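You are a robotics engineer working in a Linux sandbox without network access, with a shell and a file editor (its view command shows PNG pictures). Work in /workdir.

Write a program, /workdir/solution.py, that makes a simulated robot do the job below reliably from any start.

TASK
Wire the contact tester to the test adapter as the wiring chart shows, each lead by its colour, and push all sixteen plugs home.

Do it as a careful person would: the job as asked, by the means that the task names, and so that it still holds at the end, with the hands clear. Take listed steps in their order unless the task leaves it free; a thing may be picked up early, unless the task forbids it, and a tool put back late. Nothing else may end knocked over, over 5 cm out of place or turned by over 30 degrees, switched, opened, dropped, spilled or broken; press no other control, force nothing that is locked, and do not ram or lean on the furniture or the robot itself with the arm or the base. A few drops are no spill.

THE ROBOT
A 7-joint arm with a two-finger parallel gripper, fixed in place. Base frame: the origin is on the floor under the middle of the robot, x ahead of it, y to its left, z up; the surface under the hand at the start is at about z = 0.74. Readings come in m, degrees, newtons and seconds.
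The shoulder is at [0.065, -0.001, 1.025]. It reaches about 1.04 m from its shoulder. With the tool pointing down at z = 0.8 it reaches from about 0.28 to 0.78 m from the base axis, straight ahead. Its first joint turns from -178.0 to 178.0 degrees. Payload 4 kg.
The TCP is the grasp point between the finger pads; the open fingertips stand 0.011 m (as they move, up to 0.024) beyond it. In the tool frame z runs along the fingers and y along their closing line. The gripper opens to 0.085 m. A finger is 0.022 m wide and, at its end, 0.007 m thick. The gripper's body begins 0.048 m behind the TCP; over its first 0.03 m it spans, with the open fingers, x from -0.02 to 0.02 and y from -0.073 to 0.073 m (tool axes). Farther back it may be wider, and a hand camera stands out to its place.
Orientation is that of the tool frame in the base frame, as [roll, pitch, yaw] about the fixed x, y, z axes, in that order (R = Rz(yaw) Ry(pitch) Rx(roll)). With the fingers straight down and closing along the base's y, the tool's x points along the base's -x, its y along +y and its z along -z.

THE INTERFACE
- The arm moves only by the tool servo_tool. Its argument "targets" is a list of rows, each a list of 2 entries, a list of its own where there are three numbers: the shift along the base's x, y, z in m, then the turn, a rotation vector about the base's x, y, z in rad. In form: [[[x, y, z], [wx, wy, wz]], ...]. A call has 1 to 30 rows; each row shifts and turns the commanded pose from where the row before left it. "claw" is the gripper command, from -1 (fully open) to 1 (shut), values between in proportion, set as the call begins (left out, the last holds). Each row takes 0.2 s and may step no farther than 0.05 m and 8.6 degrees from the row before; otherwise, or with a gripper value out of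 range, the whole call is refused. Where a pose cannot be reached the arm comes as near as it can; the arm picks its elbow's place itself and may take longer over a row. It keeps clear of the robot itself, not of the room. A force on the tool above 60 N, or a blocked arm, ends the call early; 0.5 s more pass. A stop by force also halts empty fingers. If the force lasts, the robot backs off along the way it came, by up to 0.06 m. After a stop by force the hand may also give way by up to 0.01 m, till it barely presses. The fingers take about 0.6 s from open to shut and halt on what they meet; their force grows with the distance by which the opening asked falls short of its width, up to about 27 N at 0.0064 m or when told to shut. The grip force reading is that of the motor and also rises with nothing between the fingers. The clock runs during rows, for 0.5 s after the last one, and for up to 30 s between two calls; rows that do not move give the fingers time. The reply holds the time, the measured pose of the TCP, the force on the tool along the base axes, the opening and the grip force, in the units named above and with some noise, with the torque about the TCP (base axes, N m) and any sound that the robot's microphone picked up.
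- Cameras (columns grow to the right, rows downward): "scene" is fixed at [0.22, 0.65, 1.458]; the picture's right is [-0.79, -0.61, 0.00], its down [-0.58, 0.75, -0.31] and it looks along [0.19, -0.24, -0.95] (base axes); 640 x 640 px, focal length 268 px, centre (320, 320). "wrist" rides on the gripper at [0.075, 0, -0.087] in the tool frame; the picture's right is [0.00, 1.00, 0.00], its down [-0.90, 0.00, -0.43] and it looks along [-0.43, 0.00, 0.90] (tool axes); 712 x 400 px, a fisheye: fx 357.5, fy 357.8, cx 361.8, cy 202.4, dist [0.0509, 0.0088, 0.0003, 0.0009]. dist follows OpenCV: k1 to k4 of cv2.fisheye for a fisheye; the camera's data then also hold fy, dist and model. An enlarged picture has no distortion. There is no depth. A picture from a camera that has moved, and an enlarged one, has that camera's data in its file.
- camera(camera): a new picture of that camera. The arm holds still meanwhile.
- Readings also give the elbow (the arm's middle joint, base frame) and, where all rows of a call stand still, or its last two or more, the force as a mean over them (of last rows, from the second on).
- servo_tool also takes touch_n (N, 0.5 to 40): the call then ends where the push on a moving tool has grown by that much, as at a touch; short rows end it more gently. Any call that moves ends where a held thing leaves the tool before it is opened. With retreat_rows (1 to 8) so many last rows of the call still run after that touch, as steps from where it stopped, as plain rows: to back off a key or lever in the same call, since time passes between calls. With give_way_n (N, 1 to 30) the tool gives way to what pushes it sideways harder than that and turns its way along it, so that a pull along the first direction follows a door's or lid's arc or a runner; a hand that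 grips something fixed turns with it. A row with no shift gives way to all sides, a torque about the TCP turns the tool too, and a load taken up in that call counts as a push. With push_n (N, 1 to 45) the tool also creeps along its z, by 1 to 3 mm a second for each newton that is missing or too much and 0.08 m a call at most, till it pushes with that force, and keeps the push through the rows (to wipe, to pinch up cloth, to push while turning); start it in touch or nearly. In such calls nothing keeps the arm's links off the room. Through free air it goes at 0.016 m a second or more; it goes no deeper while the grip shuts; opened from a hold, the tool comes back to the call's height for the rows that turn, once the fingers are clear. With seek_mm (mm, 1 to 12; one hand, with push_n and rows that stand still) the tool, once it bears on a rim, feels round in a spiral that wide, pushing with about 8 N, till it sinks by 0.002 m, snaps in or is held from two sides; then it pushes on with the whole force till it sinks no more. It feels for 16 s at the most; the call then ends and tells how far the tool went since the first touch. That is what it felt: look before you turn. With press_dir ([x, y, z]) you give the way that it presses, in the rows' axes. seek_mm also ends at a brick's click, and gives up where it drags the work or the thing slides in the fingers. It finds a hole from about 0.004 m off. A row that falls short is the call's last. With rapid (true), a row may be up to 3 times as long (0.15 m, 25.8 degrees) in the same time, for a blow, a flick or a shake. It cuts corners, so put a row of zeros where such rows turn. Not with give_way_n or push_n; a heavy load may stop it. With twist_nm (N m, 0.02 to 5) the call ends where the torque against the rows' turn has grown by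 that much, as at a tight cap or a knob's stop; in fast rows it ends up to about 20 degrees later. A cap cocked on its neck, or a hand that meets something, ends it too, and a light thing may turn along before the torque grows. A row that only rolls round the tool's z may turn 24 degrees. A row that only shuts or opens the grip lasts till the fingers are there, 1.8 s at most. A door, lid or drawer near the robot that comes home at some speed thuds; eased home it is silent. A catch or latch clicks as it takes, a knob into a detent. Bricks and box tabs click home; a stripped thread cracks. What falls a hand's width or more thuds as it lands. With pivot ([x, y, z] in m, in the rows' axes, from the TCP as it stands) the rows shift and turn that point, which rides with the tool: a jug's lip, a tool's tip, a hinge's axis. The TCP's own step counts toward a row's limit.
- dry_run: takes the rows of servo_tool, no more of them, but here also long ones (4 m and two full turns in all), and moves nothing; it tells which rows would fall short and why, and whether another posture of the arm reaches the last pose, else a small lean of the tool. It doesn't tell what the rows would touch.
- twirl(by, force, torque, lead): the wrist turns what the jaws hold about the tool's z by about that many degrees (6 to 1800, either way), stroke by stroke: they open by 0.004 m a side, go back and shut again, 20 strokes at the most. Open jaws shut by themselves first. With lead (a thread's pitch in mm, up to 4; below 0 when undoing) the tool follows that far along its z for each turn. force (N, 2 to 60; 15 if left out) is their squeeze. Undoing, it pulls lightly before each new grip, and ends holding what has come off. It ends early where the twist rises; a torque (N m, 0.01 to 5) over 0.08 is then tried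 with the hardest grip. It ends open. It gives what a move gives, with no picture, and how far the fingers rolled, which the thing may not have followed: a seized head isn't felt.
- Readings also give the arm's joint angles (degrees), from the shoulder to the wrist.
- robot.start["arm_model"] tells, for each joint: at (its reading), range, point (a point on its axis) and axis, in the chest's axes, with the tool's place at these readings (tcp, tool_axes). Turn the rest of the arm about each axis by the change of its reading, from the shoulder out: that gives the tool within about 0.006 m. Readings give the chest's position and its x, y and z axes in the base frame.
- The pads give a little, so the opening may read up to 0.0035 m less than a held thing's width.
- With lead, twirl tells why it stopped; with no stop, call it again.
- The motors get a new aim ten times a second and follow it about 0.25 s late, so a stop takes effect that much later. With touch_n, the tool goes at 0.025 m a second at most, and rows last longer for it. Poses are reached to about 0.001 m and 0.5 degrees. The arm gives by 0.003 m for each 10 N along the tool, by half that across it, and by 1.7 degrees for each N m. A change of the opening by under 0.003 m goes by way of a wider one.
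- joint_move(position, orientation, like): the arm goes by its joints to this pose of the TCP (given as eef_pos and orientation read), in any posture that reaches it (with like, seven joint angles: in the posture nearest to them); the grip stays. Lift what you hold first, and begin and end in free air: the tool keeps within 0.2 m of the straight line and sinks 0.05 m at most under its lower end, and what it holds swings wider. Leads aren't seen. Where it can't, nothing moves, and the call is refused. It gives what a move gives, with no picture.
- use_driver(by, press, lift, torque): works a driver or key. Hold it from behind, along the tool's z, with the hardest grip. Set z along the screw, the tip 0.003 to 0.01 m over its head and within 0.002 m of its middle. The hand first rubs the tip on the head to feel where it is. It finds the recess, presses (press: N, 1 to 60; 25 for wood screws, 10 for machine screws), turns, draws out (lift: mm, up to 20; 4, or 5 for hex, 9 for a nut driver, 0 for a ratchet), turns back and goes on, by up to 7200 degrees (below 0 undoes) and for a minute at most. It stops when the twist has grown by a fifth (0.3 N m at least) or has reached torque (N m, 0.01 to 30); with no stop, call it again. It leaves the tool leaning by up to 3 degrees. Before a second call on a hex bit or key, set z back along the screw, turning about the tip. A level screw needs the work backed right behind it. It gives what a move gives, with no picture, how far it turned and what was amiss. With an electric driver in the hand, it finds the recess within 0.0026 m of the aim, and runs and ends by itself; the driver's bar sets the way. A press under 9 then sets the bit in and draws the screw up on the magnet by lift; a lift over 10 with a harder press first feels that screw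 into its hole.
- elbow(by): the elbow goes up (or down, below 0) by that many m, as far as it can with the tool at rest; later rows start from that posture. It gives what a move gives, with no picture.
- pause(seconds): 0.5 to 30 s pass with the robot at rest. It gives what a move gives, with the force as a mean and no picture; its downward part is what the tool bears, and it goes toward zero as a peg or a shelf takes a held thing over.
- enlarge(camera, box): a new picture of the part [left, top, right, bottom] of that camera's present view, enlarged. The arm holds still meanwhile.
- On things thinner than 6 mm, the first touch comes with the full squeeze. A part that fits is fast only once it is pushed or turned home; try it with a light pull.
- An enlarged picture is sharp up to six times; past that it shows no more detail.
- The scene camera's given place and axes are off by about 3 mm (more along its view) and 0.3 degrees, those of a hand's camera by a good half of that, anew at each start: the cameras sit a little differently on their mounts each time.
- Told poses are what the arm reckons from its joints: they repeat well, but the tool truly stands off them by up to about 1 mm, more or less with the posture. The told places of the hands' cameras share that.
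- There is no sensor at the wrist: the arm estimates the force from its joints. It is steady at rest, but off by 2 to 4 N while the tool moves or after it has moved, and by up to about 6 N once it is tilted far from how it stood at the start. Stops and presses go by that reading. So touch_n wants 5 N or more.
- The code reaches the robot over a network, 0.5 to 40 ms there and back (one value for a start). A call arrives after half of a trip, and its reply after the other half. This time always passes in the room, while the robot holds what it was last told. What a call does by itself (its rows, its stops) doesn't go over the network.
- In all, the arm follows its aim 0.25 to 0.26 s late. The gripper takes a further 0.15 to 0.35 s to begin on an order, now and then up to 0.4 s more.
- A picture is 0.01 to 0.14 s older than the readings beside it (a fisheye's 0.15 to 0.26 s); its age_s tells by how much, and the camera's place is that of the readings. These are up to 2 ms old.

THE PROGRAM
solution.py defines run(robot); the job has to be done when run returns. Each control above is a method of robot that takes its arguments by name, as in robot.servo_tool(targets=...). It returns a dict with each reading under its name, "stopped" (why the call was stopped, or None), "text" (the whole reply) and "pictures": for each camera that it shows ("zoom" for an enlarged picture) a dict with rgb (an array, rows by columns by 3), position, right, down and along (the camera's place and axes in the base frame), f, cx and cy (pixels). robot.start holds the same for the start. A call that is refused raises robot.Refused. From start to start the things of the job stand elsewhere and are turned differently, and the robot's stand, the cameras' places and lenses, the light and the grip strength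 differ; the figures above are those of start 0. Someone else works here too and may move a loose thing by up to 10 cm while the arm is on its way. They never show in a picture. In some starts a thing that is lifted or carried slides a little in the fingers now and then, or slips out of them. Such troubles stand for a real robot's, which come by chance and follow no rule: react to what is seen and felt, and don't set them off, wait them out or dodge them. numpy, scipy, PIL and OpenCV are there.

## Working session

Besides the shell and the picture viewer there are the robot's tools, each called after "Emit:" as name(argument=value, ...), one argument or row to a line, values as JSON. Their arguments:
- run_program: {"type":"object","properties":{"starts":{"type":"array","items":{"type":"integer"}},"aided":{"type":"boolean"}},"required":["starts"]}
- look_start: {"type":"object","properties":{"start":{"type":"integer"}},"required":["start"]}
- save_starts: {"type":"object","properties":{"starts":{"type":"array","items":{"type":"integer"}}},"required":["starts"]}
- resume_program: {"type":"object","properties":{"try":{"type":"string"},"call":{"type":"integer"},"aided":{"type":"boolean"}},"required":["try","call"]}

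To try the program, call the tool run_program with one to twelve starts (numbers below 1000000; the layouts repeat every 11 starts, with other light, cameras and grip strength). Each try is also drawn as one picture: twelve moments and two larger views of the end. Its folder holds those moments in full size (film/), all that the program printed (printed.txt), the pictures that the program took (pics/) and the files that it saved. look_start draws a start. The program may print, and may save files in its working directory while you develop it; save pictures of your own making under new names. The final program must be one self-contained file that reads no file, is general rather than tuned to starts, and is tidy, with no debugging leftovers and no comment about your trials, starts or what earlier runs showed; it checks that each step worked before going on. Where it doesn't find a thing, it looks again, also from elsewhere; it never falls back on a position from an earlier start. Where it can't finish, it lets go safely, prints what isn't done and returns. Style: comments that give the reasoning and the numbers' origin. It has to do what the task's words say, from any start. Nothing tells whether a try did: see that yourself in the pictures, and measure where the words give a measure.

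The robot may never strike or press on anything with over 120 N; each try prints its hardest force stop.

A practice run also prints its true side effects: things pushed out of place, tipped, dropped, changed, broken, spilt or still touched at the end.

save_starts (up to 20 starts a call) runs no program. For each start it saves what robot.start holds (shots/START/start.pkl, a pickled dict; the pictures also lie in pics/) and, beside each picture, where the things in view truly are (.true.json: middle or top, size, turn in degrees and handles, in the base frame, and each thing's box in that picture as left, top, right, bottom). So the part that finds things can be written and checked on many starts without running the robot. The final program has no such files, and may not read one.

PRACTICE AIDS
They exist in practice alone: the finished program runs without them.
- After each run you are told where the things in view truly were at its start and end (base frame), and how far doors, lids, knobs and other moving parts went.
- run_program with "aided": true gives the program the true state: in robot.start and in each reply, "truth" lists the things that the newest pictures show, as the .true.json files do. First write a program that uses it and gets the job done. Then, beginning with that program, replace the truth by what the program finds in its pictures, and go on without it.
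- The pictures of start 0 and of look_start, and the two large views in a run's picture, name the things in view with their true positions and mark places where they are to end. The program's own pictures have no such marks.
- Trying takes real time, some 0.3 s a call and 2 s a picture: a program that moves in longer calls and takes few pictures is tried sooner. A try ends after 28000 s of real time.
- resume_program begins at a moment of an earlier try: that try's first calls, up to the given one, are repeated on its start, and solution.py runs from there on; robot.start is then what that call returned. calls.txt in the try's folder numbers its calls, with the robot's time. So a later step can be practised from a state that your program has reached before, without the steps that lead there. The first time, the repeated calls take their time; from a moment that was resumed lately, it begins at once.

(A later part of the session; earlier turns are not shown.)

Emit:
run_program(
  starts=[44,45,46,47,48,49,50,51,52,53,54,39],
  aided=true,
)

```text
start 44: the program ran to its end; ended at 1750 s after 734 calls; force stops 0; side effects: none; picture: runs/025_start44/film.png
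truly, at the start (base frame, m): red test lead middle [0.668, 0.055, 0.743]; red test plug middle [0.558, 0.115, 0.746], turned 151.0 degrees; red test plug middle [0.587, 0.146, 0.746], turned 147.0 degrees; blue test lead middle [0.162, 0.629, 0.743]; blue test plug middle [0.249, 0.541, 0.746], turned 146.0 degrees; blue test plug middle [0.273, 0.574, 0.746], turned 144.0 degrees; yellow test lead middle [0.827, 0.231, 0.743]; yellow test plug middle [0.704, 0.245, 0.746], turned 176.0 degrees; green test lead middle [0.007, 0.512, 0.743]; green test plug middle [0.101, 0.431, 0.746], turned 174.0 degrees; green test plug middle [0.122, 0.465, 0.746], turned 156.0 degrees; white test lead middle [0.216, 0.717, 0.743]; white test plug middle [0.289, 0.617, 0.746], turned 142.0 degrees; white test plug middle [0.317, 0.645, 0.746], turned 132.0 degrees; black test lead middle [0.564, -0.055, 0.742]; black test plug middle [0.501, 0.051, 0.746], turned 104.0 degrees
truly, at the end (base frame, m): red test lead middle [0.382, 0.36, 0.865]; red test plug middle [0.288, 0.469, 0.802], turned 35.0 degrees; red test plug middle [0.489, 0.268, 0.802], turned -80.0 degrees; blue test lead middle [0.317, 0.325, 0.833]; blue test plug middle [0.317, 0.439, 0.802], turned -9.0 degrees; blue test plug middle [0.412, 0.251, 0.802], turned 30.0 degrees; yellow test lead middle [0.349, 0.315, 0.834]; yellow test plug middle [0.429, 0.327, 0.802], turned -46.0 degrees; yellow test plug middle [0.347, 0.41, 0.802], turned -45.0 degrees; green test lead middle [0.414, 0.264, 0.836]; green test plug middle [0.472, 0.192, 0.802], turned 115.0 degrees; green test plug middle [0.377, 0.38, 0.802], turned -25.0 degrees; white test lead middle [0.327, 0.336, 0.838]; white test plug middle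 [0.241, 0.422, 0.802], turned -7.0 degrees; white test plug middle [0.459, 0.298, 0.802], turned 65.0 degrees; black test lead middle [0.332, 0.286, 0.837]
All sixteen plugs are home.

start 45: the program ran to its end; ended at 2025 s after 855 calls; force stops 0; side effects: none; picture: runs/025_start45/film.png
truly, at the start (base frame, m): red test lead middle [0.719, -0.014, 0.744]; red test plug middle [0.652, 0.09, 0.746], turned -164.0 degrees; red test plug middle [0.689, 0.107, 0.746], turned 155.0 degrees; blue test lead middle [0.273, 0.61, 0.743]; blue test plug middle [0.343, 0.508, 0.746], turned 136.0 degrees; blue test plug middle [0.372, 0.536, 0.746], turned 133.0 degrees; yellow test lead middle [0.88, 0.135, 0.743]; yellow test plug middle [0.797, 0.227, 0.746], turned 134.0 degrees; yellow test plug middle [0.831, 0.249, 0.746], turned 120.0 degrees; green test lead middle [0.136, 0.559, 0.743]; green test plug middle [0.189, 0.447, 0.746], turned 130.0 degrees; green test plug middle [0.222, 0.47, 0.746], turned 120.0 degrees; white test lead middle [0.342, 0.727, 0.743]; white test plug middle [0.382, 0.61, 0.746], turned 124.0 degrees; white test plug middle [0.417, 0.629, 0.746], turned 114.0 degrees; black test lead middle [0.699, -0.077, 0.744]
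truly, at the end (base frame, m): red test lead middle [0.47, 0.316, 0.851]; red test plug middle [0.595, 0.233, 0.802], turned 100.0 degrees; red test plug middle [0.394, 0.434, 0.802], turned -150.0 degrees; blue test lead middle [0.423, 0.298, 0.834]; blue test plug middle [0.423, 0.404, 0.802], turned -9.0 degrees; blue test plug middle [0.518, 0.216, 0.802], turned 25.0 degrees; yellow test lead middle [0.471, 0.292, 0.803]; yellow test plug middle [0.535, 0.292, 0.802], turned -46.0 degrees; yellow test plug middle [0.453, 0.374, 0.802], turned -45.0 degrees; green test lead middle [0.517, 0.226, 0.834]; green test plug middle [0.578, 0.156, 0.802], turned 116.0 degrees; green test plug middle [0.482, 0.344, 0.804], turned -26.0 degrees; white test lead middle [0.454, 0.345, 0.814]; white test plug middle [0.347, 0.387, 0.802], turned -25.0 degrees; white test plug middle [0.565, 0.262, 0.802], turned 59.0 degrees; black test lead middle [0.449, 0.285, 0.834]
All sixteen plugs are home.

start 46: the program ran to its end; ended at 1813 s after 738 calls; force stops 0; side effects: none; picture: runs/025_start46/film.png
truly, at the start (base frame, m): red test lead middle [0.674, 0.025, 0.743]; red test plug middle [0.57, 0.093, 0.746], turned 141.0 degrees; red test plug middle [0.597, 0.122, 0.746], turned 133.0 degrees; blue test lead middle [0.217, 0.637, 0.743]; blue test plug middle [0.267, 0.524, 0.746], turned 125.0 degrees; blue test plug middle [0.301, 0.546, 0.746], turned 122.0 degrees; yellow test lead middle [0.842, 0.17, 0.743]; yellow test plug middle [0.74, 0.241, 0.746], turned 148.0 degrees; yellow test plug middle [0.768, 0.269, 0.746], turned 134.0 degrees; green test lead middle [0.06, 0.534, 0.743]; green test plug middle [0.124,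 0.427, 0.746], turned 136.0 degrees; green test plug middle [0.155, 0.453, 0.746], turned 126.0 degrees; white test lead middle [0.276, 0.714, 0.743]; white test plug middle [0.335, 0.605, 0.746], turned 134.0 degrees; white test plug middle [0.367, 0.63, 0.746], turned 124.0 degrees; black test lead middle [0.594, -0.035, 0.743]
truly, at the end (base frame, m): red test lead middle [0.416, 0.324, 0.863]; red test plug middle [0.323, 0.434, 0.802], turned 35.0 degrees; red test plug middle [0.524, 0.233, 0.802], turned -75.0 degrees; blue test lead middle [0.353, 0.291, 0.832]; blue test plug middle [0.353, 0.404, 0.802], turned -9.0 degrees; blue test plug middle [0.448, 0.216, 0.802], turned 24.0 degrees; yellow test lead middle [0.387, 0.278, 0.837]; yellow test plug middle [0.464, 0.292, 0.802], turned -46.0 degrees; yellow test plug middle [0.382, 0.374, 0.802], turned -45.0 degrees; green test lead middle [0.449, 0.228, 0.835]; green test plug middle [0.507, 0.156, 0.802], turned 115.0 degrees; green test plug middle [0.412, 0.344, 0.802], turned -25.0 degrees; white test lead middle [0.348, 0.313, 0.836]; white test plug middle [0.276, 0.387, 0.802], turned 30.0 degrees; white test plug middle [0.494, 0.262, 0.802], turned 155.0 degrees; black test lead middle [0.369, 0.249, 0.839]
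All sixteen plugs are home.

start 47: the program ran to its end; ended at 1797 s after 759 calls; force stops 0; side effects: none; picture: runs/025_start47/film.png
truly, at the start (base frame, m): red test lead middle [0.602, 0.007, 0.743]; red test plug middle [0.513, 0.096, 0.746], turned 133.0 degrees; red test plug middle [0.548, 0.116, 0.746], turned 122.0 degrees; blue test lead middle [0.123, 0.595, 0.743]; blue test plug middle [0.208, 0.505, 0.746], turned 144.0 degrees; blue test plug middle [0.232, 0.537, 0.746], turned 142.0 degrees; yellow test lead middle [0.708, 0.103, 0.743]; yellow test plug middle [0.635, 0.203, 0.746], turned 127.0 degrees; yellow test plug middle [0.671, 0.221, 0.746], turned 116.0 degrees; green test lead middle [0.02, 0.488, 0.743]; green test plug middle [0.103, 0.396, 0.746], turned 147.0 degrees; green test plug middle [0.128, 0.427, 0.746], turned 137.0 degrees; white test lead middle [0.148, 0.664, 0.743]; white test plug middle [0.257, 0.606, 0.746], turned 167.0 degrees; white test plug middle [0.27, 0.643, 0.746], turned 157.0 degrees; black test lead middle [0.527, -0.031, 0.743]
truly, at the end (base frame, m): red test lead middle [0.341, 0.319, 0.856]; red test plug middle [0.252, 0.434, 0.802], turned 40.0 degrees; red test plug middle [0.453, 0.233, 0.802], turned -80.0 degrees; blue test lead middle [0.297, 0.289, 0.829]; blue test plug middle [0.377, 0.216, 0.802], turned -154.0 degrees; blue test plug middle [0.282, 0.404, 0.802], turned 0.0 degrees; yellow test lead middle [0.329, 0.296, 0.798]; yellow test plug middle [0.394, 0.292, 0.802], turned -44.0 degrees; yellow test plug middle [0.312, 0.374, 0.802], turned -45.0 degrees; green test lead middle [0.386, 0.263, 0.833]; green test plug middle [0.436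, 0.156, 0.802], turned -65.0 degrees; green test plug middle [0.341, 0.344, 0.802], turned -25.0 degrees; white test lead middle [0.289, 0.294, 0.823]; white test plug middle [0.206, 0.387, 0.802], turned -9.0 degrees; white test plug middle [0.424, 0.262, 0.802], turned 64.0 degrees; black test lead middle [0.297, 0.246, 0.821]
All sixteen plugs are home.

start 48: the program ran to its end; ended at 1850 s after 781 calls; force stops 0; side effects: none; picture: runs/025_start48/film.png
truly, at the start (base frame, m): red test lead middle [0.772, 0.053, 0.744]; red test plug middle [0.659, 0.092, 0.746], turned 148.0 degrees; red test plug middle [0.672, 0.131, 0.746], turned 163.0 degrees; blue test lead middle [0.244, 0.679, 0.743]; blue test plug middle [0.293, 0.566, 0.746], turned 124.0 degrees; blue test plug middle [0.326, 0.588, 0.746], turned 122.0 degrees; yellow test lead middle [0.819, 0.161, 0.743]; yellow test plug middle [0.734, 0.251, 0.746], turned 135.0 degrees; green test lead middle [0.114, 0.592, 0.743]; green test plug middle [0.149, 0.473, 0.746], turned 122.0 degrees; green test plug middle [0.185, 0.49, 0.746], turned 112.0 degrees; white test lead middle [0.3, 0.762, 0.743]; white test plug middle [0.356, 0.652, 0.746], turned 132.0 degrees; white test plug middle [0.388, 0.675, 0.746], turned 122.0 degrees; black test lead middle [0.638, -0.025, 0.743]; black test plug middle [0.553, 0.064, 0.746], turned 131.0 degrees
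truly, at the end (base frame, m): red test lead middle [0.448, 0.356, 0.844]; red test plug middle [0.358, 0.469, 0.802], turned 35.0 degrees; red test plug middle [0.559, 0.268, 0.802], turned -80.0 degrees; blue test lead middle [0.386, 0.318, 0.826]; blue test plug middle [0.388, 0.439, 0.802], turned -10.0 degrees; blue test plug middle [0.483, 0.251, 0.802], turned -64.0 degrees; yellow test lead middle [0.435, 0.326, 0.807]; yellow test plug middle [0.5, 0.327, 0.802], turned -51.0 degrees; yellow test plug middle [0.418, 0.409, 0.802], turned -45.0 degrees; green test lead middle [0.438, 0.268, 0.831]; green test plug middle [0.542, 0.192, 0.802], turned -65.0 degrees; green test plug middle [0.447, 0.38, 0.802], turned -25.0 degrees; white test lead middle [0.384, 0.346, 0.837]; white test plug middle [0.312, 0.422, 0.802], turned -29.0 degrees; white test plug middle [0.53, 0.298, 0.802], turned 154.0 degrees; black test lead middle [0.411, 0.287, 0.849]
All sixteen plugs are home.

start 49: the program ran to its end; ended at 2087 s after 872 calls; force stops 0; side effects: none; picture: runs/025_start49/film.png
truly, at the start (base frame, m): red test lead middle [0.772, 0.045, 0.743]; red test plug middle [0.685, 0.132, 0.746], turned -167.0 degrees; red test plug middle [0.715, 0.155, 0.746], turned -171.0 degrees; blue test lead middle [0.258, 0.66, 0.743]; blue test plug middle [0.344, 0.571, 0.746], turned 145.0 degrees; blue test plug middle [0.368, 0.604, 0.746], turned 143.0 degrees; yellow test lead middle [0.965, 0.218, 0.743]; yellow test plug middle [0.864, 0.29, 0.746], turned 147.0 degrees; yellow test plug middle [0.892, 0.319, 0.746], turned 133.0 degrees; green test lead middle [0.163, 0.491, 0.742]; green test plug middle [0.265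, 0.421, 0.746], turned -136.0 degrees; green test plug middle [0.282, 0.457, 0.746], turned -149.0 degrees; white test lead middle [0.362, 0.73, 0.743]; white test plug middle [0.457, 0.651, 0.746], turned 156.0 degrees; white test plug middle [0.477, 0.686, 0.746], turned 146.0 degrees; black test lead middle [0.736, 0.006, 0.743]
truly, at the end (base frame, m): red test lead middle [0.518, 0.37, 0.851]; red test plug middle [0.429, 0.469, 0.802], turned 35.0 degrees; red test plug middle [0.63, 0.268, 0.802], turned -140.0 degrees; blue test lead middle [0.457, 0.323, 0.832]; blue test plug middle [0.459, 0.439, 0.802], turned -10.0 degrees; blue test plug middle [0.554, 0.251, 0.802], turned 25.0 degrees; yellow test lead middle [0.489, 0.313, 0.834]; yellow test plug middle [0.571, 0.327, 0.802], turned -61.0 degrees; yellow test plug middle [0.489, 0.409, 0.802], turned -45.0 degrees; green test lead middle [0.565, 0.272, 0.835]; green test plug middle [0.613, 0.192, 0.802], turned 115.0 degrees; green test plug middle [0.518, 0.38, 0.802], turned -25.0 degrees; white test lead middle [0.499, 0.398, 0.823]; white test plug middle [0.382, 0.422, 0.802], turned -70.0 degrees; white test plug middle [0.6, 0.298, 0.802], turned 42.0 degrees; black test lead middle [0.501, 0.309, 0.855]
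All sixteen plugs are home.

start 50: the program ran to its end; ended at 2504 s after 1065 calls; force stops 0; side effects: none; picture: runs/025_start50/film.png
truly, at the start (base frame, m): red test lead middle [0.88, 0.028, 0.744]; red test plug middle [0.76, 0.057, 0.746], turned 83.0 degrees; red test plug middle [0.774, 0.092, 0.746], turned 89.0 degrees; blue test lead middle [0.352, 0.604, 0.743]; blue test plug middle [0.419, 0.499, 0.746], turned 129.0 degrees; blue test plug middle [0.449, 0.526, 0.746], turned 128.0 degrees; yellow test lead middle [0.935, 0.117, 0.743]; yellow test plug middle [0.854, 0.207, 0.746], turned -140.0 degrees; yellow test plug middle [0.885, 0.233, 0.746], turned 158.0 degrees; green test lead middle [0.2, 0.456, 0.742]; green test plug middle [0.302, 0.386, 0.746], turned -147.0 degrees; green test plug middle [0.319, 0.423, 0.746], turned -155.0 degrees; white test lead middle [0.344, 0.688, 0.743]; white test plug middle [0.436, 0.604, 0.746], turned 145.0 degrees; white test plug middle [0.457, 0.638, 0.746], turned 147.0 degrees; black test lead middle [0.77, -0.071, 0.743]
truly, at the end (base frame, m): red test lead middle [0.536, 0.307, 0.842]; red test plug middle [0.665, 0.233, 0.802], turned -10.0 degrees; red test plug middle [0.464, 0.434, 0.802], turned -144.0 degrees; blue test lead middle [0.494, 0.292, 0.825]; blue test plug middle [0.494, 0.404, 0.802], turned -38.0 degrees; blue test plug middle [0.589, 0.216, 0.802], turned 25.0 degrees; yellow test lead middle [0.56, 0.376, 0.829]; yellow test plug middle [0.524, 0.374, 0.802], turned 105.0 degrees; yellow test plug middle [0.606, 0.292, 0.802], turned -155.0 degrees; green test lead middle [0.586, 0.228, 0.829]; green test plug middle [0.648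, 0.156, 0.802], turned 110.0 degrees; green test plug middle [0.554, 0.344, 0.802], turned -44.0 degrees; white test lead middle [0.506, 0.322, 0.839]; white test plug middle [0.418, 0.387, 0.802], turned -75.0 degrees; white test plug middle [0.636, 0.262, 0.802], turned 116.0 degrees; black test lead middle [0.506, 0.242, 0.833]
All sixteen plugs are home.

start 51: the program ran to its end; ended at 1757 s after 731 calls; force stops 0; side effects: none; picture: runs/025_start51/film.png
truly, at the start (base frame, m): red test lead middle [0.697, -0.047, 0.743]; red test plug middle [0.588, 0.011, 0.746], turned 143.0 degrees; red test plug middle [0.611, 0.044, 0.746], turned 129.0 degrees; blue test lead middle [0.218, 0.55, 0.743]; blue test plug middle [0.27, 0.437, 0.746], turned 126.0 degrees; blue test plug middle [0.303, 0.46, 0.746], turned 123.0 degrees; yellow test lead middle [0.771, 0.026, 0.743]; yellow test plug middle [0.7, 0.126, 0.746], turned 119.0 degrees; yellow test plug middle [0.732, 0.144, 0.746], turned 114.0 degrees; green test lead middle [0.096, 0.421, 0.743]; green test plug middle [0.165, 0.318, 0.746], turned 139.0 degrees; green test plug middle [0.194, 0.345, 0.746], turned 129.0 degrees; white test lead middle [0.243, 0.627, 0.743]; white test plug middle [0.319, 0.529, 0.746], turned 143.0 degrees; white test plug middle [0.346, 0.559, 0.746], turned 133.0 degrees; black test lead middle [0.607, -0.1, 0.743]
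truly, at the end (base frame, m): red test lead middle [0.417, 0.254, 0.863]; red test plug middle [0.323, 0.363, 0.802], turned 35.0 degrees; red test plug middle [0.524, 0.162, 0.802], turned -75.0 degrees; blue test lead middle [0.374, 0.223, 0.841]; blue test plug middle [0.448, 0.145, 0.802], turned -156.0 degrees; blue test plug middle [0.353, 0.333, 0.802], turned -10.0 degrees; yellow test lead middle [0.39, 0.204, 0.835]; yellow test plug middle [0.465, 0.221, 0.802], turned -55.0 degrees; yellow test plug middle [0.382, 0.303, 0.802], turned -45.0 degrees; green test lead middle [0.449, 0.156, 0.837]; green test plug middle [0.507, 0.086, 0.802], turned 115.0 degrees; green test plug middle [0.412, 0.274, 0.802], turned -25.0 degrees; white test lead middle [0.388, 0.285, 0.832]; white test plug middle [0.276, 0.316, 0.802], turned -10.0 degrees; white test plug middle [0.494, 0.192, 0.802], turned 65.0 degrees; black test lead middle [0.368, 0.18, 0.829]
All sixteen plugs are home.

start 52: the program ran to its end; ended at 1830 s after 757 calls; force stops 0; side effects: none; picture: runs/025_start52/film.png
truly, at the start (base frame, m): red test lead middle [0.818, -0.028, 0.743]; red test plug middle [0.715, 0.042, 0.746], turned 140.0 degrees; red test plug middle [0.743, 0.071, 0.746], turned 132.0 degrees; blue test lead middle [0.323, 0.58, 0.743]; blue test plug middle [0.377, 0.469, 0.746], turned 127.0 degrees; blue test plug middle [0.41, 0.492, 0.746], turned 124.0 degrees; yellow test lead middle [0.911, 0.066, 0.743]; yellow test plug middle [0.818, 0.148, 0.746], turned 141.0 degrees; yellow test plug middle [0.849, 0.174, 0.746], turned 127.0 degrees; green test lead middle [0.164, 0.432, 0.743]; green test plug middle [0.258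, 0.351, 0.746], turned 164.0 degrees; green test plug middle [0.279, 0.386, 0.746], turned 147.0 degrees; white test lead middle [0.387, 0.675, 0.743]; white test plug middle [0.442, 0.564, 0.746], turned 132.0 degrees; white test plug middle [0.475, 0.587, 0.746], turned 122.0 degrees; black test lead middle [0.696, -0.094, 0.743]
truly, at the end (base frame, m): red test lead middle [0.502, 0.272, 0.862]; red test plug middle [0.63, 0.197, 0.802], turned -51.0 degrees; red test plug middle [0.429, 0.398, 0.802], turned -150.0 degrees; blue test lead middle [0.476, 0.258, 0.842]; blue test plug middle [0.554, 0.18, 0.802], turned -156.0 degrees; blue test plug middle [0.459, 0.368, 0.802], turned -10.0 degrees; yellow test lead middle [0.492, 0.241, 0.84]; yellow test plug middle [0.571, 0.257, 0.802], turned -46.0 degrees; yellow test plug middle [0.488, 0.339, 0.802], turned -45.0 degrees; green test lead middle [0.563, 0.201, 0.836]; green test plug middle [0.613, 0.121, 0.802], turned 115.0 degrees; green test plug middle [0.518, 0.309, 0.802], turned -25.0 degrees; white test lead middle [0.495, 0.322, 0.822]; white test plug middle [0.382, 0.351, 0.802], turned -77.0 degrees; white test plug middle [0.6, 0.227, 0.802], turned 65.0 degrees; black test lead middle [0.471, 0.216, 0.837]
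All sixteen plugs are home.

start 53: the program ran to its end; ended at 1778 s after 749 calls; force stops 0; side effects: none; picture: runs/025_start53/film.png
truly, at the start (base frame, m): red test lead middle [0.667, -0.017, 0.743]; red test plug middle [0.562, 0.05, 0.746], turned 142.0 degrees; red test plug middle [0.589, 0.079, 0.746], turned 133.0 degrees; blue test lead middle [0.157, 0.568, 0.743]; blue test plug middle [0.239, 0.475, 0.746], turned 142.0 degrees; blue test plug middle [0.264, 0.506, 0.746], turned 140.0 degrees; yellow test lead middle [0.772, 0.101, 0.743]; yellow test plug middle [0.685, 0.19, 0.746], turned 137.0 degrees; yellow test plug middle [0.718, 0.213, 0.746], turned 123.0 degrees; green test lead middle [0.012, 0.478, 0.743]; green test plug middle [0.081, 0.374, 0.746], turned 139.0 degrees; green test plug middle [0.11, 0.402, 0.746], turned 129.0 degrees; white test lead middle [0.206, 0.653, 0.743]; white test plug middle [0.286, 0.557, 0.746], turned 145.0 degrees; white test plug middle [0.312, 0.588, 0.746], turned 135.0 degrees; black test lead middle [0.544, -0.091, 0.743]
truly, at the end (base frame, m): red test lead middle [0.376, 0.284, 0.854]; red test plug middle [0.288, 0.398, 0.802], turned 36.0 degrees; red test plug middle [0.489, 0.197, 0.802], turned -90.0 degrees; blue test lead middle [0.329, 0.252, 0.84]; blue test plug middle [0.412, 0.18, 0.802], turned -145.0 degrees; blue test plug middle [0.317, 0.368, 0.803], turned 0.0 degrees; yellow test lead middle [0.353, 0.239, 0.828]; yellow test plug middle [0.429, 0.257, 0.802], turned -55.0 degrees; yellow test plug middle [0.347, 0.339, 0.802], turned -44.0 degrees; green test lead middle [0.398, 0.192, 0.836]; green test plug middle [0.472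, 0.121, 0.802], turned 115.0 degrees; green test plug middle [0.377, 0.309, 0.802], turned -26.0 degrees; white test lead middle [0.352, 0.32, 0.833]; white test plug middle [0.241, 0.351, 0.802], turned -9.0 degrees; white test plug middle [0.459, 0.227, 0.802], turned 62.0 degrees; black test lead middle [0.332, 0.213, 0.842]
All sixteen plugs are home.

start 54: the program ran to its end; ended at 2528 s after 1148 calls; force stops 0; side effects: none; picture: runs/025_start54/film.png
truly, at the start (base frame, m): red test lead middle [0.738, 0.087, 0.743]; red test plug middle [0.639, 0.161, 0.746], turned -54.0 degrees; red test plug middle [0.666, 0.188, 0.746], turned 137.0 degrees; blue test lead middle [0.253, 0.738, 0.743]; blue test plug middle [0.302, 0.627, 0.746], turned 62.0 degrees; blue test plug middle [0.338, 0.646, 0.746], turned 54.0 degrees; yellow test lead middle [0.874, 0.239, 0.743]; yellow test plug middle [0.759, 0.285, 0.746], turned 161.0 degrees; yellow test plug middle [0.779, 0.319, 0.746], turned 147.0 degrees; green test lead middle [0.128, 0.634, 0.743]; green test plug middle [0.172, 0.518, 0.746], turned 126.0 degrees; green test plug middle [0.207, 0.539, 0.746], turned 116.0 degrees; white test lead middle [0.26, 0.76, 0.745]; white test plug middle [0.371, 0.702, 0.746], turned 9.0 degrees; white test plug middle [0.381, 0.74, 0.746], turned 47.0 degrees; black test lead middle [0.705, 0.069, 0.743]
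truly, at the end (base frame, m): red test lead middle [0.439, 0.422, 0.847]; red test plug middle [0.559, 0.339, 0.802], turned 125.0 degrees; red test plug middle [0.358, 0.539, 0.802], turned -133.0 degrees; blue test lead middle [0.411, 0.45, 0.839]; blue test plug middle [0.388, 0.51, 0.802], turned 38.0 degrees; blue test plug middle [0.483, 0.322, 0.802], turned -160.0 degrees; yellow test lead middle [0.417, 0.385, 0.828]; yellow test plug middle [0.5, 0.398, 0.802], turned -46.0 degrees; yellow test plug middle [0.418, 0.48, 0.802], turned -46.0 degrees; green test lead middle [0.506, 0.37, 0.818]; green test plug middle [0.542, 0.263, 0.802], turned -67.0 degrees; green test plug middle [0.447, 0.45, 0.802], turned -22.0 degrees; white test lead middle [0.417, 0.474, 0.825]; white test plug middle [0.53, 0.369, 0.802], turned -125.0 degrees; white test plug middle [0.312, 0.493, 0.802], turned -67.0 degrees; black test lead middle [0.41, 0.371, 0.832]
All sixteen plugs are home.

start 39: the program ran to its end; ended at 2188 s after 935 calls; force stops 0; side effects: none; picture: runs/025_start39/film.png
truly, at the start (base frame, m): red test lead middle [0.88, 0.028, 0.744]; red test plug middle [0.76, 0.057, 0.746], turned 83.0 degrees; red test plug middle [0.774, 0.092, 0.746], turned 89.0 degrees; blue test lead middle [0.353, 0.603, 0.743]; blue test plug middle [0.419, 0.499, 0.746], turned 129.0 degrees; blue test plug middle [0.449, 0.525, 0.746], turned 128.0 degrees; yellow test lead middle [0.935, 0.117, 0.743]; yellow test plug middle [0.854, 0.207, 0.746], turned -140.0 degrees; yellow test plug middle [0.885, 0.233, 0.746], turned 158.0 degrees; green test lead middle [0.2, 0.456, 0.742]; green test plug middle [0.302, 0.386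, 0.746], turned -147.0 degrees; green test plug middle [0.319, 0.423, 0.746], turned -155.0 degrees; white test lead middle [0.344, 0.688, 0.743]; white test plug middle [0.436, 0.604, 0.746], turned 145.0 degrees; white test plug middle [0.457, 0.638, 0.746], turned 147.0 degrees; black test lead middle [0.77, -0.071, 0.743]
truly, at the end (base frame, m): red test lead middle [0.548, 0.317, 0.873]; red test plug middle [0.665, 0.233, 0.802], turned -45.0 degrees; red test plug middle [0.464, 0.434, 0.802], turned -139.0 degrees; blue test lead middle [0.571, 0.346, 0.838]; blue test plug middle [0.494, 0.404, 0.802], turned -74.0 degrees; blue test plug middle [0.589, 0.216, 0.802], turned 24.0 degrees; yellow test lead middle [0.531, 0.295, 0.831]; yellow test plug middle [0.606, 0.292, 0.802], turned -55.0 degrees; yellow test plug middle [0.524, 0.374, 0.802], turned -55.0 degrees; green test lead middle [0.589, 0.23, 0.836]; green test plug middle [0.649, 0.156, 0.802], turned 110.0 degrees; green test plug middle [0.554, 0.344, 0.802], turned -25.0 degrees; white test lead middle [0.541, 0.367, 0.845]; white test plug middle [0.418, 0.387, 0.802], turned -76.0 degrees; white test plug middle [0.636, 0.262, 0.802], turned 25.0 degrees; black test lead middle [0.499, 0.236, 0.844]
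All sixteen plugs are home.
```

```bash
cd /workdir; python3 dev/picks.py 025 -q | grep '!\|==' | cut -c1-220
```

```text
== 025_start39 2188/2799]
83 purple [490 4 11] h27 up-3 .80 !83 UNDER
87 yellow [447 147 6] h115 .95, [423 145 6] h107 .94 !87 SWEEP [-0.9038 -0.4279  0.    ] 15.0 30 10 -0.008 0.022 4.43
96 purple [484 10 6] h39 .90 !96 UNDER
121 yellow  !121 ROLL !121 no yellow plug can be taken
129 purple [483 10 6] h39 .91 !129 UNDER
155 yellow  !155 no yellow plug can be taken
163 purple [483 10 6] h39 .91 !163 UNDER
188 yellow  !188 no yellow plug can be taken
196 purple [484 10 6] h39 .87 | y9 p65 17/.62 21/.65* !222 rake*** g0.25 8
270 yellow [142 -86 56] h-15 .64 | y-42 p90 k-15 !282 RESYNC 12/.74 12/.77** g0.0 3
449 green [-99 -111 6] h19 .94, [-85 -149 6] h20 .94 | y-112 p65 11/.68 13/.8* !480 rake* g0.25 4
621 white [-144 100 6] h12 .94, [-153 139 6] h12 .94 | y100 p55 k-15 10/.54 17/.66* !653 rake* !g2.75 !665 press [0 2 1] !g4.0(0.49) !670 unplug !671 pop 14/.57* !681 rake* g0.25 5
821 red [479 -55 6] h-154 .93, [467 -27 6] h-157 .92 !821 ROLL
830 red [486 -69 6] h-154 .94, [468 -27 6] h-157 .94 | y-70 p90 k15 26/.69 49/.43* !860 rake* !g5.75(0.36) C
== 025_start44 1750/2023]
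529 orange [-109 -74 6] h-7 .93, [-105 -34 6] h-7 .93 | y-34 p65 k-15 12/.66 12/.72* !558 rake* g0.0 7
658 red [465 1 10] h28 .92 | y2 p90 11/.69 11/.8** g0.0 1 !721 INSPECT 5 !725 press [-0 0 -0] g0.5
== 025_start45 2026/2598]
113 yellow [444 177 6] h167 .94, [435 138 6] h167 .94 !113 SWEEP [-0.2323 -0.9726  0.    ] 45.0 25 20 -0.016 0.022 5.31
250 blue [-112 33 6] h124 .69 | y32 p90 w18.4 !266 the plug is held by its edges
276 blue [-134 50 6] h38 .92 !276 UNDER
321 blue [-135 50 6] h39 .57 !321 UNDER
367 blue [-135 50 6] h40 .91 !367 FISH !372 unplug !373 pop 12/.8* !387 rake* g0.0 2
463 green [-151 -95 6] h-11 .93, [-158 -134 6] h-11 .93 | y-94 p90 16/.72 16/.84* !494 rake* !g1.5 4
638 orange [-97 -19 6] h0 .92, [-96 -67 6] h-7 .92 | y-20 p65 8/.71 8/.85* !668 rake* g-0.25 7
770 red [468 -52 8] h13 up-13 .94 | y-52 p75 10/.73 10/.84** g-0.25 1 !833 INSPECT 4 !837 press [-0 0 -0] g0.25 !842 INSPECT 5 !846 press [-0 1 0] g-0.25
== 025_start46 1813/2186]
538 orange [-108 -23 6] h-6 .93, [-112 -63 6] h-5 .92 | y-24 p75 15/.7 16/.6* !569 rake* g0.25 7
670 red [464 -46 6] h26 .94 | y-47 p90 14/.7 14/.8** g0.0 1 !725 INSPECT 5 !729 STOP stopped in row 9: the held thing left the tool; the com !729 press [-4 0 2] g0.0
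== 025_start47 1798/2161]
491 white [-143 29 6] h129 .90 | y28 p90 15/.52 16/.63* !519 rake* g0.25 B
536 orange [-106 -19 6] h2 .92, [-105 -59 6] h1 .91 | y-19 p75 12/.67 17/.7* !565 rake* g0.0 7
665 red [436 -77 6] h25 .91 | y-77 p90 15/.74 15/.83** g0.25 1 !727 INSPECT 5 !731 press [-0 0 -0] g0.25 !736 INSPECT A !742 STOP stopped in row 6: the held thing left the tool; the com !742 press [1 1 4] g0.25 !747 INSP
== 025_start48 1850/2267]
158 yellow [458 2 6] h35 .94 !158 ROLL
251 blue [-151 37 6] h136 .67 | y38 p75 w0.3 !257 the fingers don't hold the plug'
561 orange [-93 -57 6] h-11 .92, [-86 -17 6] h-10 .92 | y-18 p75 11/.7 16/.69* !592 rake* !603 press [-0 -0 -0] !g-0.25(0.46) 7
698 red [439 -48 6] h37 .93 | y-49 p90 14/.76 21/.7** g0.0 1 !760 INSPECT 5 !764 press [-0 0 2] g0.25 !769 INSPECT 8 !773 press [1 -0 -0] g0.0
== 025_start49 2087/2609]
25 purple [447 113 6] h174 .92, [443 74 6] h174 .92 !25 SWEEP [-0.1117 -0.9937  0.    ] 75.0 15 0 0.0 0.022 3.35 572
143 yellow  !143 SWEEP [ 0.0107 -0.9999  0.    ] 75.0 45 30 -0.016 0.022 9.45
153 yellow [439 114 6] h-163 .93, [438 220 6] h-178 .89 !153 SWEEP [ 0.2972 -0.9548  0.    ] 285.0 20 0 0.0 0.022 3.6 282
163 yellow [470 67 6] h-134 .91, [438 212 18 ] h-169 up12 .77 | y67 p112 k15 !171 the plug has to be put down and 
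239 yellow [416 96 6] h60 .94 !239 FISH !245 unplug !246 pop 14/.78** g-0.25 A
656 orange [-131 -29 6] h6 .92, [-129 -104 6] h-5 .89 | y-30 p55 8/.74 8/.75** !g3.25(0.54) !696 press [0 0 -0] g-1.0(0.54) 7
747 red [429 -13 6] h106 .93, [378 -49 6] h136 .92, [470 -151 6] h121 .57 | y-14 p55 20/.68 21/.73* !779 rake* !g8.75(0.40) !791 press [1 2 -0] g-0.25 C
804 red [487 -54 6] h14 .94 | y-54 p75 10/.65 11/.8** g0.0 1 !857 INSPECT 5 !861 press [-1 1 1] g-0.5
== 025_start50 2504/3134]
24 purple [445 60 6] h-178 .92, [440 30 6] h-172 .91 !30 something lies under the fingers
40 purple [445 60 6] h-177 .92, [440 30 6] h-172 .90 !40 SWEEP [ 0.0606 -0.9982  0.    ] 75.0 15 0 0.0 0.022 3.35 470
71 purple  !78 something lies under the fingers
106 purple  !106 no purple plug can be taken
135 purple  !135 no purple plug can be taken
164 purple  !164 no purple plug can be taken
172 yellow [442 154 6] h166 .94, [439 114 6] h167 .94 !172 SWEEP [-0.2201 -0.9755  0.    ] 60.0 25 0 -0.016 0.022 4.65 
181 yellow [443 153 6] h166 .94, [435 49 6] h-165 .93 !181 SWEEP [ 0.2539 -0.9672  0.    ] 75.0 15 0 -0.008 0.022 3.35 
190 yellow [443 153 6] h166 .94, [450 -10 6] h-147 .90 | y-11 p112 k28 l10 +4 !197 the plug has to be put down and 
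208 yellow [444 152 6] h159 .95, [447 41 6] h-167 .92 !208 SWEEP [-0.3575 -0.9339  0.    ] 60.0 35 20 -0.008 0.026 5.41
217 yellow [441 93 6] h-174 .93, [447 42 6] h-167 .93 !217 SWEEP [ 0.1132 -0.9936  0.    ] 75.0 20 0 0.0 0.022 3.6 3207
226 yellow [452 21 6] h-157 .74, [456 39 6] h-150 .71 | y21 p100 k28 l-20 +4 w0.0 !234 the fingers don't hold the plug'
496 white [-153 139 6] h13 .94, [-144 100 6] h12 .93 | y100 p55 k-15 11/.51 13/.55* !528 rake* g0.25 5
585 orange [-131 -27 6] h-3 .91, [-134 -66 6] h-3 .89 | y-28 p55 11/.65 62/.7* !613 rake* g0.0 7
670 red [481 -58 6] h-155 .69 !670 ROLL
679 red [487 -73 6] h-154 .93, [477 -46 6] h-153 .92 !679 ROLL
776 purple [455 -18 6] h-152 .76, [460 -33 6] h-164 .71 !776 ROLL
831 purple [491 4 6] h15 .88 | y4 p75 l20 +2 w14.1 17/.7 14/.61* !858 rake* g-0.5 8
873 yellow [473 60 6] h-179 .94, [486 23 6] h-149 .93 !873 SWEEP [ 0.0125 -0.9999  0.    ] 75.0 20 0 0.0 0.022 3.6 4927
882 yellow [485 5 6] h-150 .70, [493 -4 6] h-149 .70 !882 ROLL
950 yellow [511 -69 6] h11 .94 !950 FISH !956 unplug !957 pop 13/.69** g-0.25 A
989 yellow [440 3 6] h40 .90 | y2 p75 12/.73 13/.75* !1015 rake* g0.0 3 !1043 INSPECT 5 !1047 press [0 0 -0] g0.5 !1052 INSPECT 7 !1056 press [1 2 -0] g-0.25
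== 025_start51 1757/2066]
72 purple [453 27 6] h42 .93 | y27 p90 14/.71 14/.79* !99 rake* g-0.25 8
533 orange [-91 -19 6] h-5 .93, [-94 -59 6] h-5 .93 | y-20 p75 12/.73 12/.84* !560 rake* g-0.25 7
659 red [468 -55 6] h25 .93 | y-56 p90 13/.76 13/.83** g0.0 1 !718 INSPECT 5 !722 press [-0 0 -0] g0.25
== 025_start52 1830/2132]
111 yellow [460 139 6] h173 .92, [455 99 6] h173 .92 !111 SWEEP [-0.1142 -0.9935  0.    ] 90.0 15 0 -0.008 0.019 3.05 
331 green [-125 16 6] h134 .84 !337 something lies under the fingers
637 red [457 -8 6] h-179 .94, [458 -48 6] h-178 .93 | y-50 p90 18/.64 20/.66* !668 rake* !g7.5(0.34) C
685 red [486 -41 6] h33 .94 | y-42 p75 9/.68 10/.79** g-0.25 1 !743 INSPECT 5 !748 press [-0 0 1] g0.25
== 025_start53 1778/2079]
357 black [409 -149 6] h163 .87, [420 -111 6] h163 .85 | y-112 p75 14/.73 !377 RESYNC 14/.81** g0.0 G
445 white [-120 152 6] h5 .93, [-117 112 6] h5 .92 | y112 p65 12/.5 14/.61** !g10.0(0.45) !484 press [0 0 -0] g0.25 5
535 orange [-100 -17 6] h-1 .93, [-101 -57 6] h-2 .92 | y-18 p75 18/.64 127/.59* !563 rake* !g1.5(0.46) !575 press [-0 0 -0] g0.5 7
668 red [465 -50 6] h27 .94 | y-51 p90 10/.72 10/.82** g-0.25 1 !727 INSPECT 4 !731 press [-2 5 4] g0.5 !736 INSPECT 5 !740 press [-0 0 0] g0.0
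== 025_start54 2528/3423]
114 yellow [467 103 6] h-166 .92, [457 141 6] h-167 .92 !114 SWEEP [ 0.2394 -0.9709  0.    ] 75.0 15 0 -0.008 0.022 3.35 
212 blue [-92 63 6] h-11 .88, [-103 23 6] h-4 .85 | y23 p90 22/.65 19/.62* !242 rake*** !263 press [-0 0 -1 ] !g-0.5(0.47) 2
273 blue [-149 34 6] h109 .66, [23 -1 91] h151 up-82 .65 !273 UNDER
326 blue [-165 -42 14 ] h109 .76 !326 UNDER
383 blue [45 -103 56] h-163 .89 | y-104 p75 k15 !391 TUG [ 0.0473 -0.1045  0.2126] [ 1.483   1.9689 -2.63  ] !396 TUG [ 0.0466 -0.1014  0.2258] [-0.6989  3.1131  0.4   ] !400 TUG [ 0.0454 -0.1047  0.2241] [ 0.2851  0.847
455 blue [-54 -18 25] h-137 up-37 .51 !455 FISH !460 unplug !461 STOP stopped in row 4: the held thing left the tool; the com !462 TUG [0.0499 0.0013 0.0928] [ 1.6254 -0.3578 -0.8   ] !466 STOP stopped in row 2: the held
507 blue [-111 30 6] h79 .84 | y29 p75 !518 TUG [-0.1292  0.0526  0.4905] [-0.1403  0.4246 -1.2   ] 17/.61 12/.65* !548 rake* !g12.75(0.34) 2
658 black [474 -145 6] h-159 .90, [461 -108 6] h-161 .86 | y-109 p65 k15 14/.68 !672 TUG [ 0.457  -0.1127  0.2783] [ 1.9736 -2.4093  6.    ] 14/.73** g-0.25 G
708 black [468 16 6] h60 .62 | y13 p75 k-15 l-20 +2 w14.4 12/.68 12/.86* !736 rake* g-0.5 6
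842 red [477 -1 6] h79 .94, [447 -34 6] h119 .92 | y-34 p55 19/.72 !857 TUG [ 0.4543 -0.006   0.2731] [-0.7821 -1.6243  2.4   ] 22/.72* !876 rake* g0.0 C
893 red [446 18 6] h45 .94 | y18 p90 11/.71 7/.75* !920 rake* g0.5 1
956 blue  !959 the plug is no longer where it w
987 blue  !990 the plug is no longer where it w
1009 blue [-39 -6 37] h-151 up-57 .67 | y-10 p90 l10 +2 w14.8 21/.65 21/.8* !1038 rake* g0.0 F !1079 INSPECT 2 !1085 press [-0 1 7 ] !g4.0(0.27) !1090 STOP stopped in row 3: the held thing left the tool; the com !1090 th
```

```bash
cd /workdir; grep -n "seat\|RESULT\|inspect\|INSPECT\|press\|push\|unplug\|TUG\|HEARD\|rake" runs/025_start45/log.txt | cut -c1-200
```

```text
35:[60 123/179] HEARD snap
36:[60 125/179]   push -18.5 [0.1 0.4 0.6] snap True 0.0128 40.2
37:[63 128/183]   seat 0.0 0.7954 0.7954 0.7907 [-0.  -0.1]
38:[65 134/187] RESULT purple E home
55:[103 232/318] HEARD snap
56:[103 234/318]   push -18.2 [-0.1  0.9  0.1] snap True 0.0128 39.9
57:[106 235/321]   seat -0.25 0.7473 0.7473 0.8393 [ 0.4 -0. ]
58:[108 242/326] RESULT purple 8 home
81:[157 361/453] HEARD snap
82:[157 363/453]   push -18.3 [-1.6 -6.1 19.1] snap False 0.0128 39.8
83:[160 365/456]   seat 0.0 0.809 0.809 0.7261 [-0.2 -0.1]
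84:[162 372/459] RESULT yellow A home
100:[199 468/569] HEARD snap
101:[199 470/569]   push -18.5 [ 0.4 -6.4 20.2] snap False 0.0128 40.0
102:[202 472/572]   seat 0.0 0.8034 0.8034 0.8137 [0.2 0.1]
103:[204 479/576] RESULT yellow 3 home
121:[241 556/657] HEARD snap
122:[241 558/657]   push -18.4 [-0.5 -5.6 21.2] snap False 0.0128 39.8
123:[244 559/661]   seat 0.25 0.7365 0.7365 0.7793 [0.1 0.1]
124:[246 566/665] RESULT blue 2 home
157:[312 730/844] HEARD snap
158:[312 732/844]   push -18.5 [0.7 0.6 2.2] snap True 0.0128 40.0
159:[315 734/848]   seat -0.25 0.6623 0.6623 0.7229 [-0.2  0.1]
160:[317 740/853] RESULT white 5 home
181:[358 844/968] HEARD snap
182:[358 846/968]   push -18.6 [-0.8 -3.9 18.7] snap False 0.0128 39.5
183:[361 847/971]   seat 0.0 0.7339 0.7339 0.7134 [-0.  -0.1]
184:[363 854/974] RESULT white B home
191:[372 873/993]   unplug 0.018
192:[373 873/997] HEARD pop
193:[373 875/997]   unplugged pop [ 0.0025  1.2728 -2.6   ] 0.018
199:[387 921/1066]   rake 0.02
201:[393 926/1078] HEARD snap
202:[393 928/1078]   push -18.7 [ 0.5 -5.7 22.2] snap False 0.0131 39.6
203:[396 930/1082]   seat 0.0 0.7685 0.7685 0.7402 [-0.2  0.3]
204:[398 937/1088] RESULT blue 2 home
233:[454 1071/1262] HEARD snap
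234:[454 1073/1262]   push -18.3 [-2.6 -3.8 23.3] snap False 0.0128 39.8
235:[457 1075/1265]   seat 0.0 0.741 0.741 0.7858 [ 0.2 -0. ]
236:[459 1081/1269] RESULT blue F home
253:[494 1181/1384]   rake 0.02
255:[500 1186/1394] HEARD snap
256:[500 1188/1394]   push -17.0 [-2.7 -6.9 22.7] snap False 0.0128 39.8
257:[503 1189/1398]   seat 1.5 0.7057 0.6995 0.4579 [-0.1 -0.1]
258:[505 1196/1403] RESULT green 4 home
274:[541 1294/1523] HEARD snap
275:[541 1296/1523]   push -18.6 [-4.8 -3.7 22.6] snap False 0.0128 40.3
276:[544 1297/1527]   seat 0.0 0.7984 0.7984 0.7606 [-0.   0.3]
277:[546 1304/1532] RESULT green H home
295:[584 1397/1675] HEARD snap
296:[584 1399/1675]   push -18.3 [-3.8 -3.5 23. ] snap False 0.0128 40.0
297:[587 1401/1681]   seat 0.0 0.7585 0.7585 0.7693 [-0.2 -0.1]
298:[589 1407/1687] RESULT black G home
314:[628 1516/1832] HEARD snap
315:[628 1518/1832]   push -18.4 [-0.7  1.6  0.5] snap True 0.0128 40.1
316:[631 1519/1837]   seat -0.25 0.8202 0.8202 0.4218 [-0.  -0.1]
317:[633 1526/1845] RESULT black 6 home
334:[668 1615/1955]   rake 0.02
336:[674 1620/1969] HEARD snap
337:[674 1622/1969]   push -18.4 [-2.3  1.2  2.9] snap True 0.0128 39.7
338:[677 1624/1975]   seat -0.25 0.6784 0.6784 0.5096 [-0.   0.1]
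339:[679 1630/1981] RESULT orange 7 home
355:[717 1733/2133] HEARD snap
356:[717 1735/2133]   push -18.7 [-3.6 -4.4 19.3] snap False 0.0128 39.8
357:[720 1737/2137]   seat 0.0 0.7761 0.7761 0.6151 [ 0.3 -0. ]
358:[722 1744/2142] RESULT orange D home
377:[759 1824/2279] HEARD snap
378:[759 1826/2279]   push -18.4 [-3.8 -3.2 19. ] snap False 0.0128 39.9
379:[762 1828/2299]   seat 0.0 0.8173 0.8173 0.7457 [-0.4  0.3]
380:[764 1834/2323] RESULT red C home
397:[801 1938/2491] HEARD snap
398:[801 1939/2491]   push -18.4 [ 0.8 -2.3 20.5] snap False 0.0128 40.3
399:[804 1941/2496]   seat -0.25 0.7957 0.7957 0.8373 [-0.3 -0. ]
400:[806 1948/2506] RESULT red 1 home
402:[811 1954/2512] inspect {'1': inf, '2': inf, '3': inf, '4': 2.0, '5': inf, '6': inf, '7': inf, '8': 0.75}
404:[816 1961/2519] inspect {'1': 0.25, '2': 0.25, '3': inf, '4': 2.0, '5': inf, '6': inf, '7': inf, '8': 0.75}
406:[820 1965/2526] inspect {'3': -1.0, '4': 2.0, '5': inf, '6': 0.25, '7': 0.25, '8': 0.5}
408:[824 1970/2532] inspect {'A': 0.25, 'B': 0.25, 'C': 0.25, 'D': 0.25, 'E': 0.75, 'F': -0.75, 'G': -0.25, 'H': inf}
410:[828 1976/2538] inspect {'E': 0.75, 'H': 0.25}
412:[833 1982/2544] inspect {'E': 0.75}
413:[833 1982/2544] INSPECT 4
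415:[837 1991/2559]   press [-0.3  0.2 -0.3] [-1.2 -5.4 29.1]  False 0.0085
416:[841 1994/2567]   seat 0.25 0.6431 0.6431 0.6678 [0.6 0.6]
417:[842 2001/2573] INSPECT 5
419:[846 2009/2583]   press [-0.3  1.   0.3] [-1.4  1.3  3.4]  True 0.0092
420:[850 2012/2589]   seat -0.25 0.6527 0.6527 0.7601 [-0.4  0.3]
```

```bash
cd /workdir; cat dev/m.py; sed -n 245,258p runs/025_start45/log.txt | cut -c1-200; tail -5 runs/025_start45/log.txt; python3 dev/m.py 3 500 025:45:485 025:45:503 025:45:505 025:45:841 025:45:855:0.126,0,0.06,0.05 025:45:811:0.126,0,0.06,0.04
```

```text
"python3 m.py cols size run:start:n[:x,y,half] ... (n: nearest view at or before; s<n>: scene shot)"
from lib import *
import re
ims=[];L=[]
for a in sys.argv[3:]:
    r,s,n,*c=a.split(':'); run='%s_start%s'%(r,s); d=glob.glob('/workdir/runs/*'+run)[0]
    if n[0]=='s':
        f=min(glob.glob(d+'/shot_*.jpg'),key=lambda f:abs(int(f[-8:-4])-int(n[1:]))); ims.append(np.array(Image.open(f))); L.append(s+' '+f[-8:-4]); continue
    V=views(run,set(range(int(n)-25,int(n)+1))); v=V[max(V)]; im=v.rgb
    if c:
        x,y,z,h=map(float,c[0].split(',')); px=v.pixel(np.array([x,y,z])/1000); h=int(h/1000*v.f/norm(v.place-np.array([x,y,z])/1000))
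        im=cv2.getRectSubPix(im,(2*h,2*h),tuple(map(float,px)))
    ims.append(im);L.append('%s %d'%(s,v.n))
mont(ims,'../pics/a.png',int(sys.argv[1]),int(sys.argv[2]),L)
[469 1097/1282]   swivel 0.044 2.3155 89.7
[473 1119/1306]   swivelled [-1.5714 -0.351   1.0378] [-3.3222  0.6429 -0.5   ] 10.9958 0.0128
[476 1122/1312]   held [-6.4  0.2 22.2] 16.2 0.72 moved [-0.9  0.1 -1.8] 5.2 0.0128 guess -0.0026 0.0 0.0233 10.9958
[476 1122/1312]   haul [-0.1588 -0.12    0.    ] [-0.13  0.04  0.  ] 0.46 1.0 [-0.25   0.433 -0.866]
[484 1159/1354]   stance 4 20.0 1.0 0.0876
[488 1170/1369]   held [-6.6  0.1 22.2] 16.5 0.84 moved [ 0.  -0.1 -0. ] 0.3 0.0131 guess -0.0064 0.0002 0.0222 16.2208
[488 1170/1369]   ring [0.4 0.5 0. ]
[492 1174/1374]   peck [-0.4  0.8  0. ] [ 0.   0.6 -1.5] [-0.3  1.6  3.4] True
[494 1181/1384]   rake 0.02
[499 1186/1392]   peck [0.2 0.5 0. ] [ -0.5  -0.2 -12.6] [-1.8  0.9  0.3] True
[500 1186/1394] HEARD snap
[500 1188/1394]   push -17.0 [-2.7 -6.9 22.7] snap False 0.0128 39.8
[503 1189/1398]   seat 1.5 0.7057 0.6995 0.4579 [-0.1 -0.1]
[505 1196/1403] RESULT green 4 home
[842 2001/2573] INSPECT 5
[842 2001/2573]   stance 5 -165.0 1.0 0.0
[846 2009/2583]   press [-0.3  1.   0.3] [-1.4  1.3  3.4]  True 0.0092
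[850 2012/2589]   seat -0.25 0.6527 0.6527 0.7601 [-0.4  0.3]
[855 2026/2598] panelTraceback (most recent call last):
  File "/workdir/dev/m.py", line 14, in <module>
    mont(ims,'../pics/a.png',int(sys.argv[1]),int(sys.argv[2]),L)
    ~~~~^^^^^^^^^^^^^^^^^^^^^^^^^^^^^^^^^^^^^^^^^^^^^^^^^^^^^^^^^
  File "/workdir/dev/u.py", line 37, in mont
    ims=[Image.open(i).convert('RGB') if isinstance(i,str) else Image.fromarray(i) for i in ims]
                                                                ~~~~~~~~~~~~~~~^^^
    arr = obj.__array_interface__
          ^^^^^^^^^^^^^^^^^^^^^^^
AttributeError: 'NoneType' object has no attribute '__array_interface__'
```

```bash
cd /workdir/dev; python3 m.py 3 520 025:45:488:126,0,55,40 025:45:503:126,0,60,28 025:45:505:126,0,60,40 025:45:841:126,0,60,28 025:45:855:126,0,60,50 025:45:811:126,0,60,35
```

```text
(no output)
```

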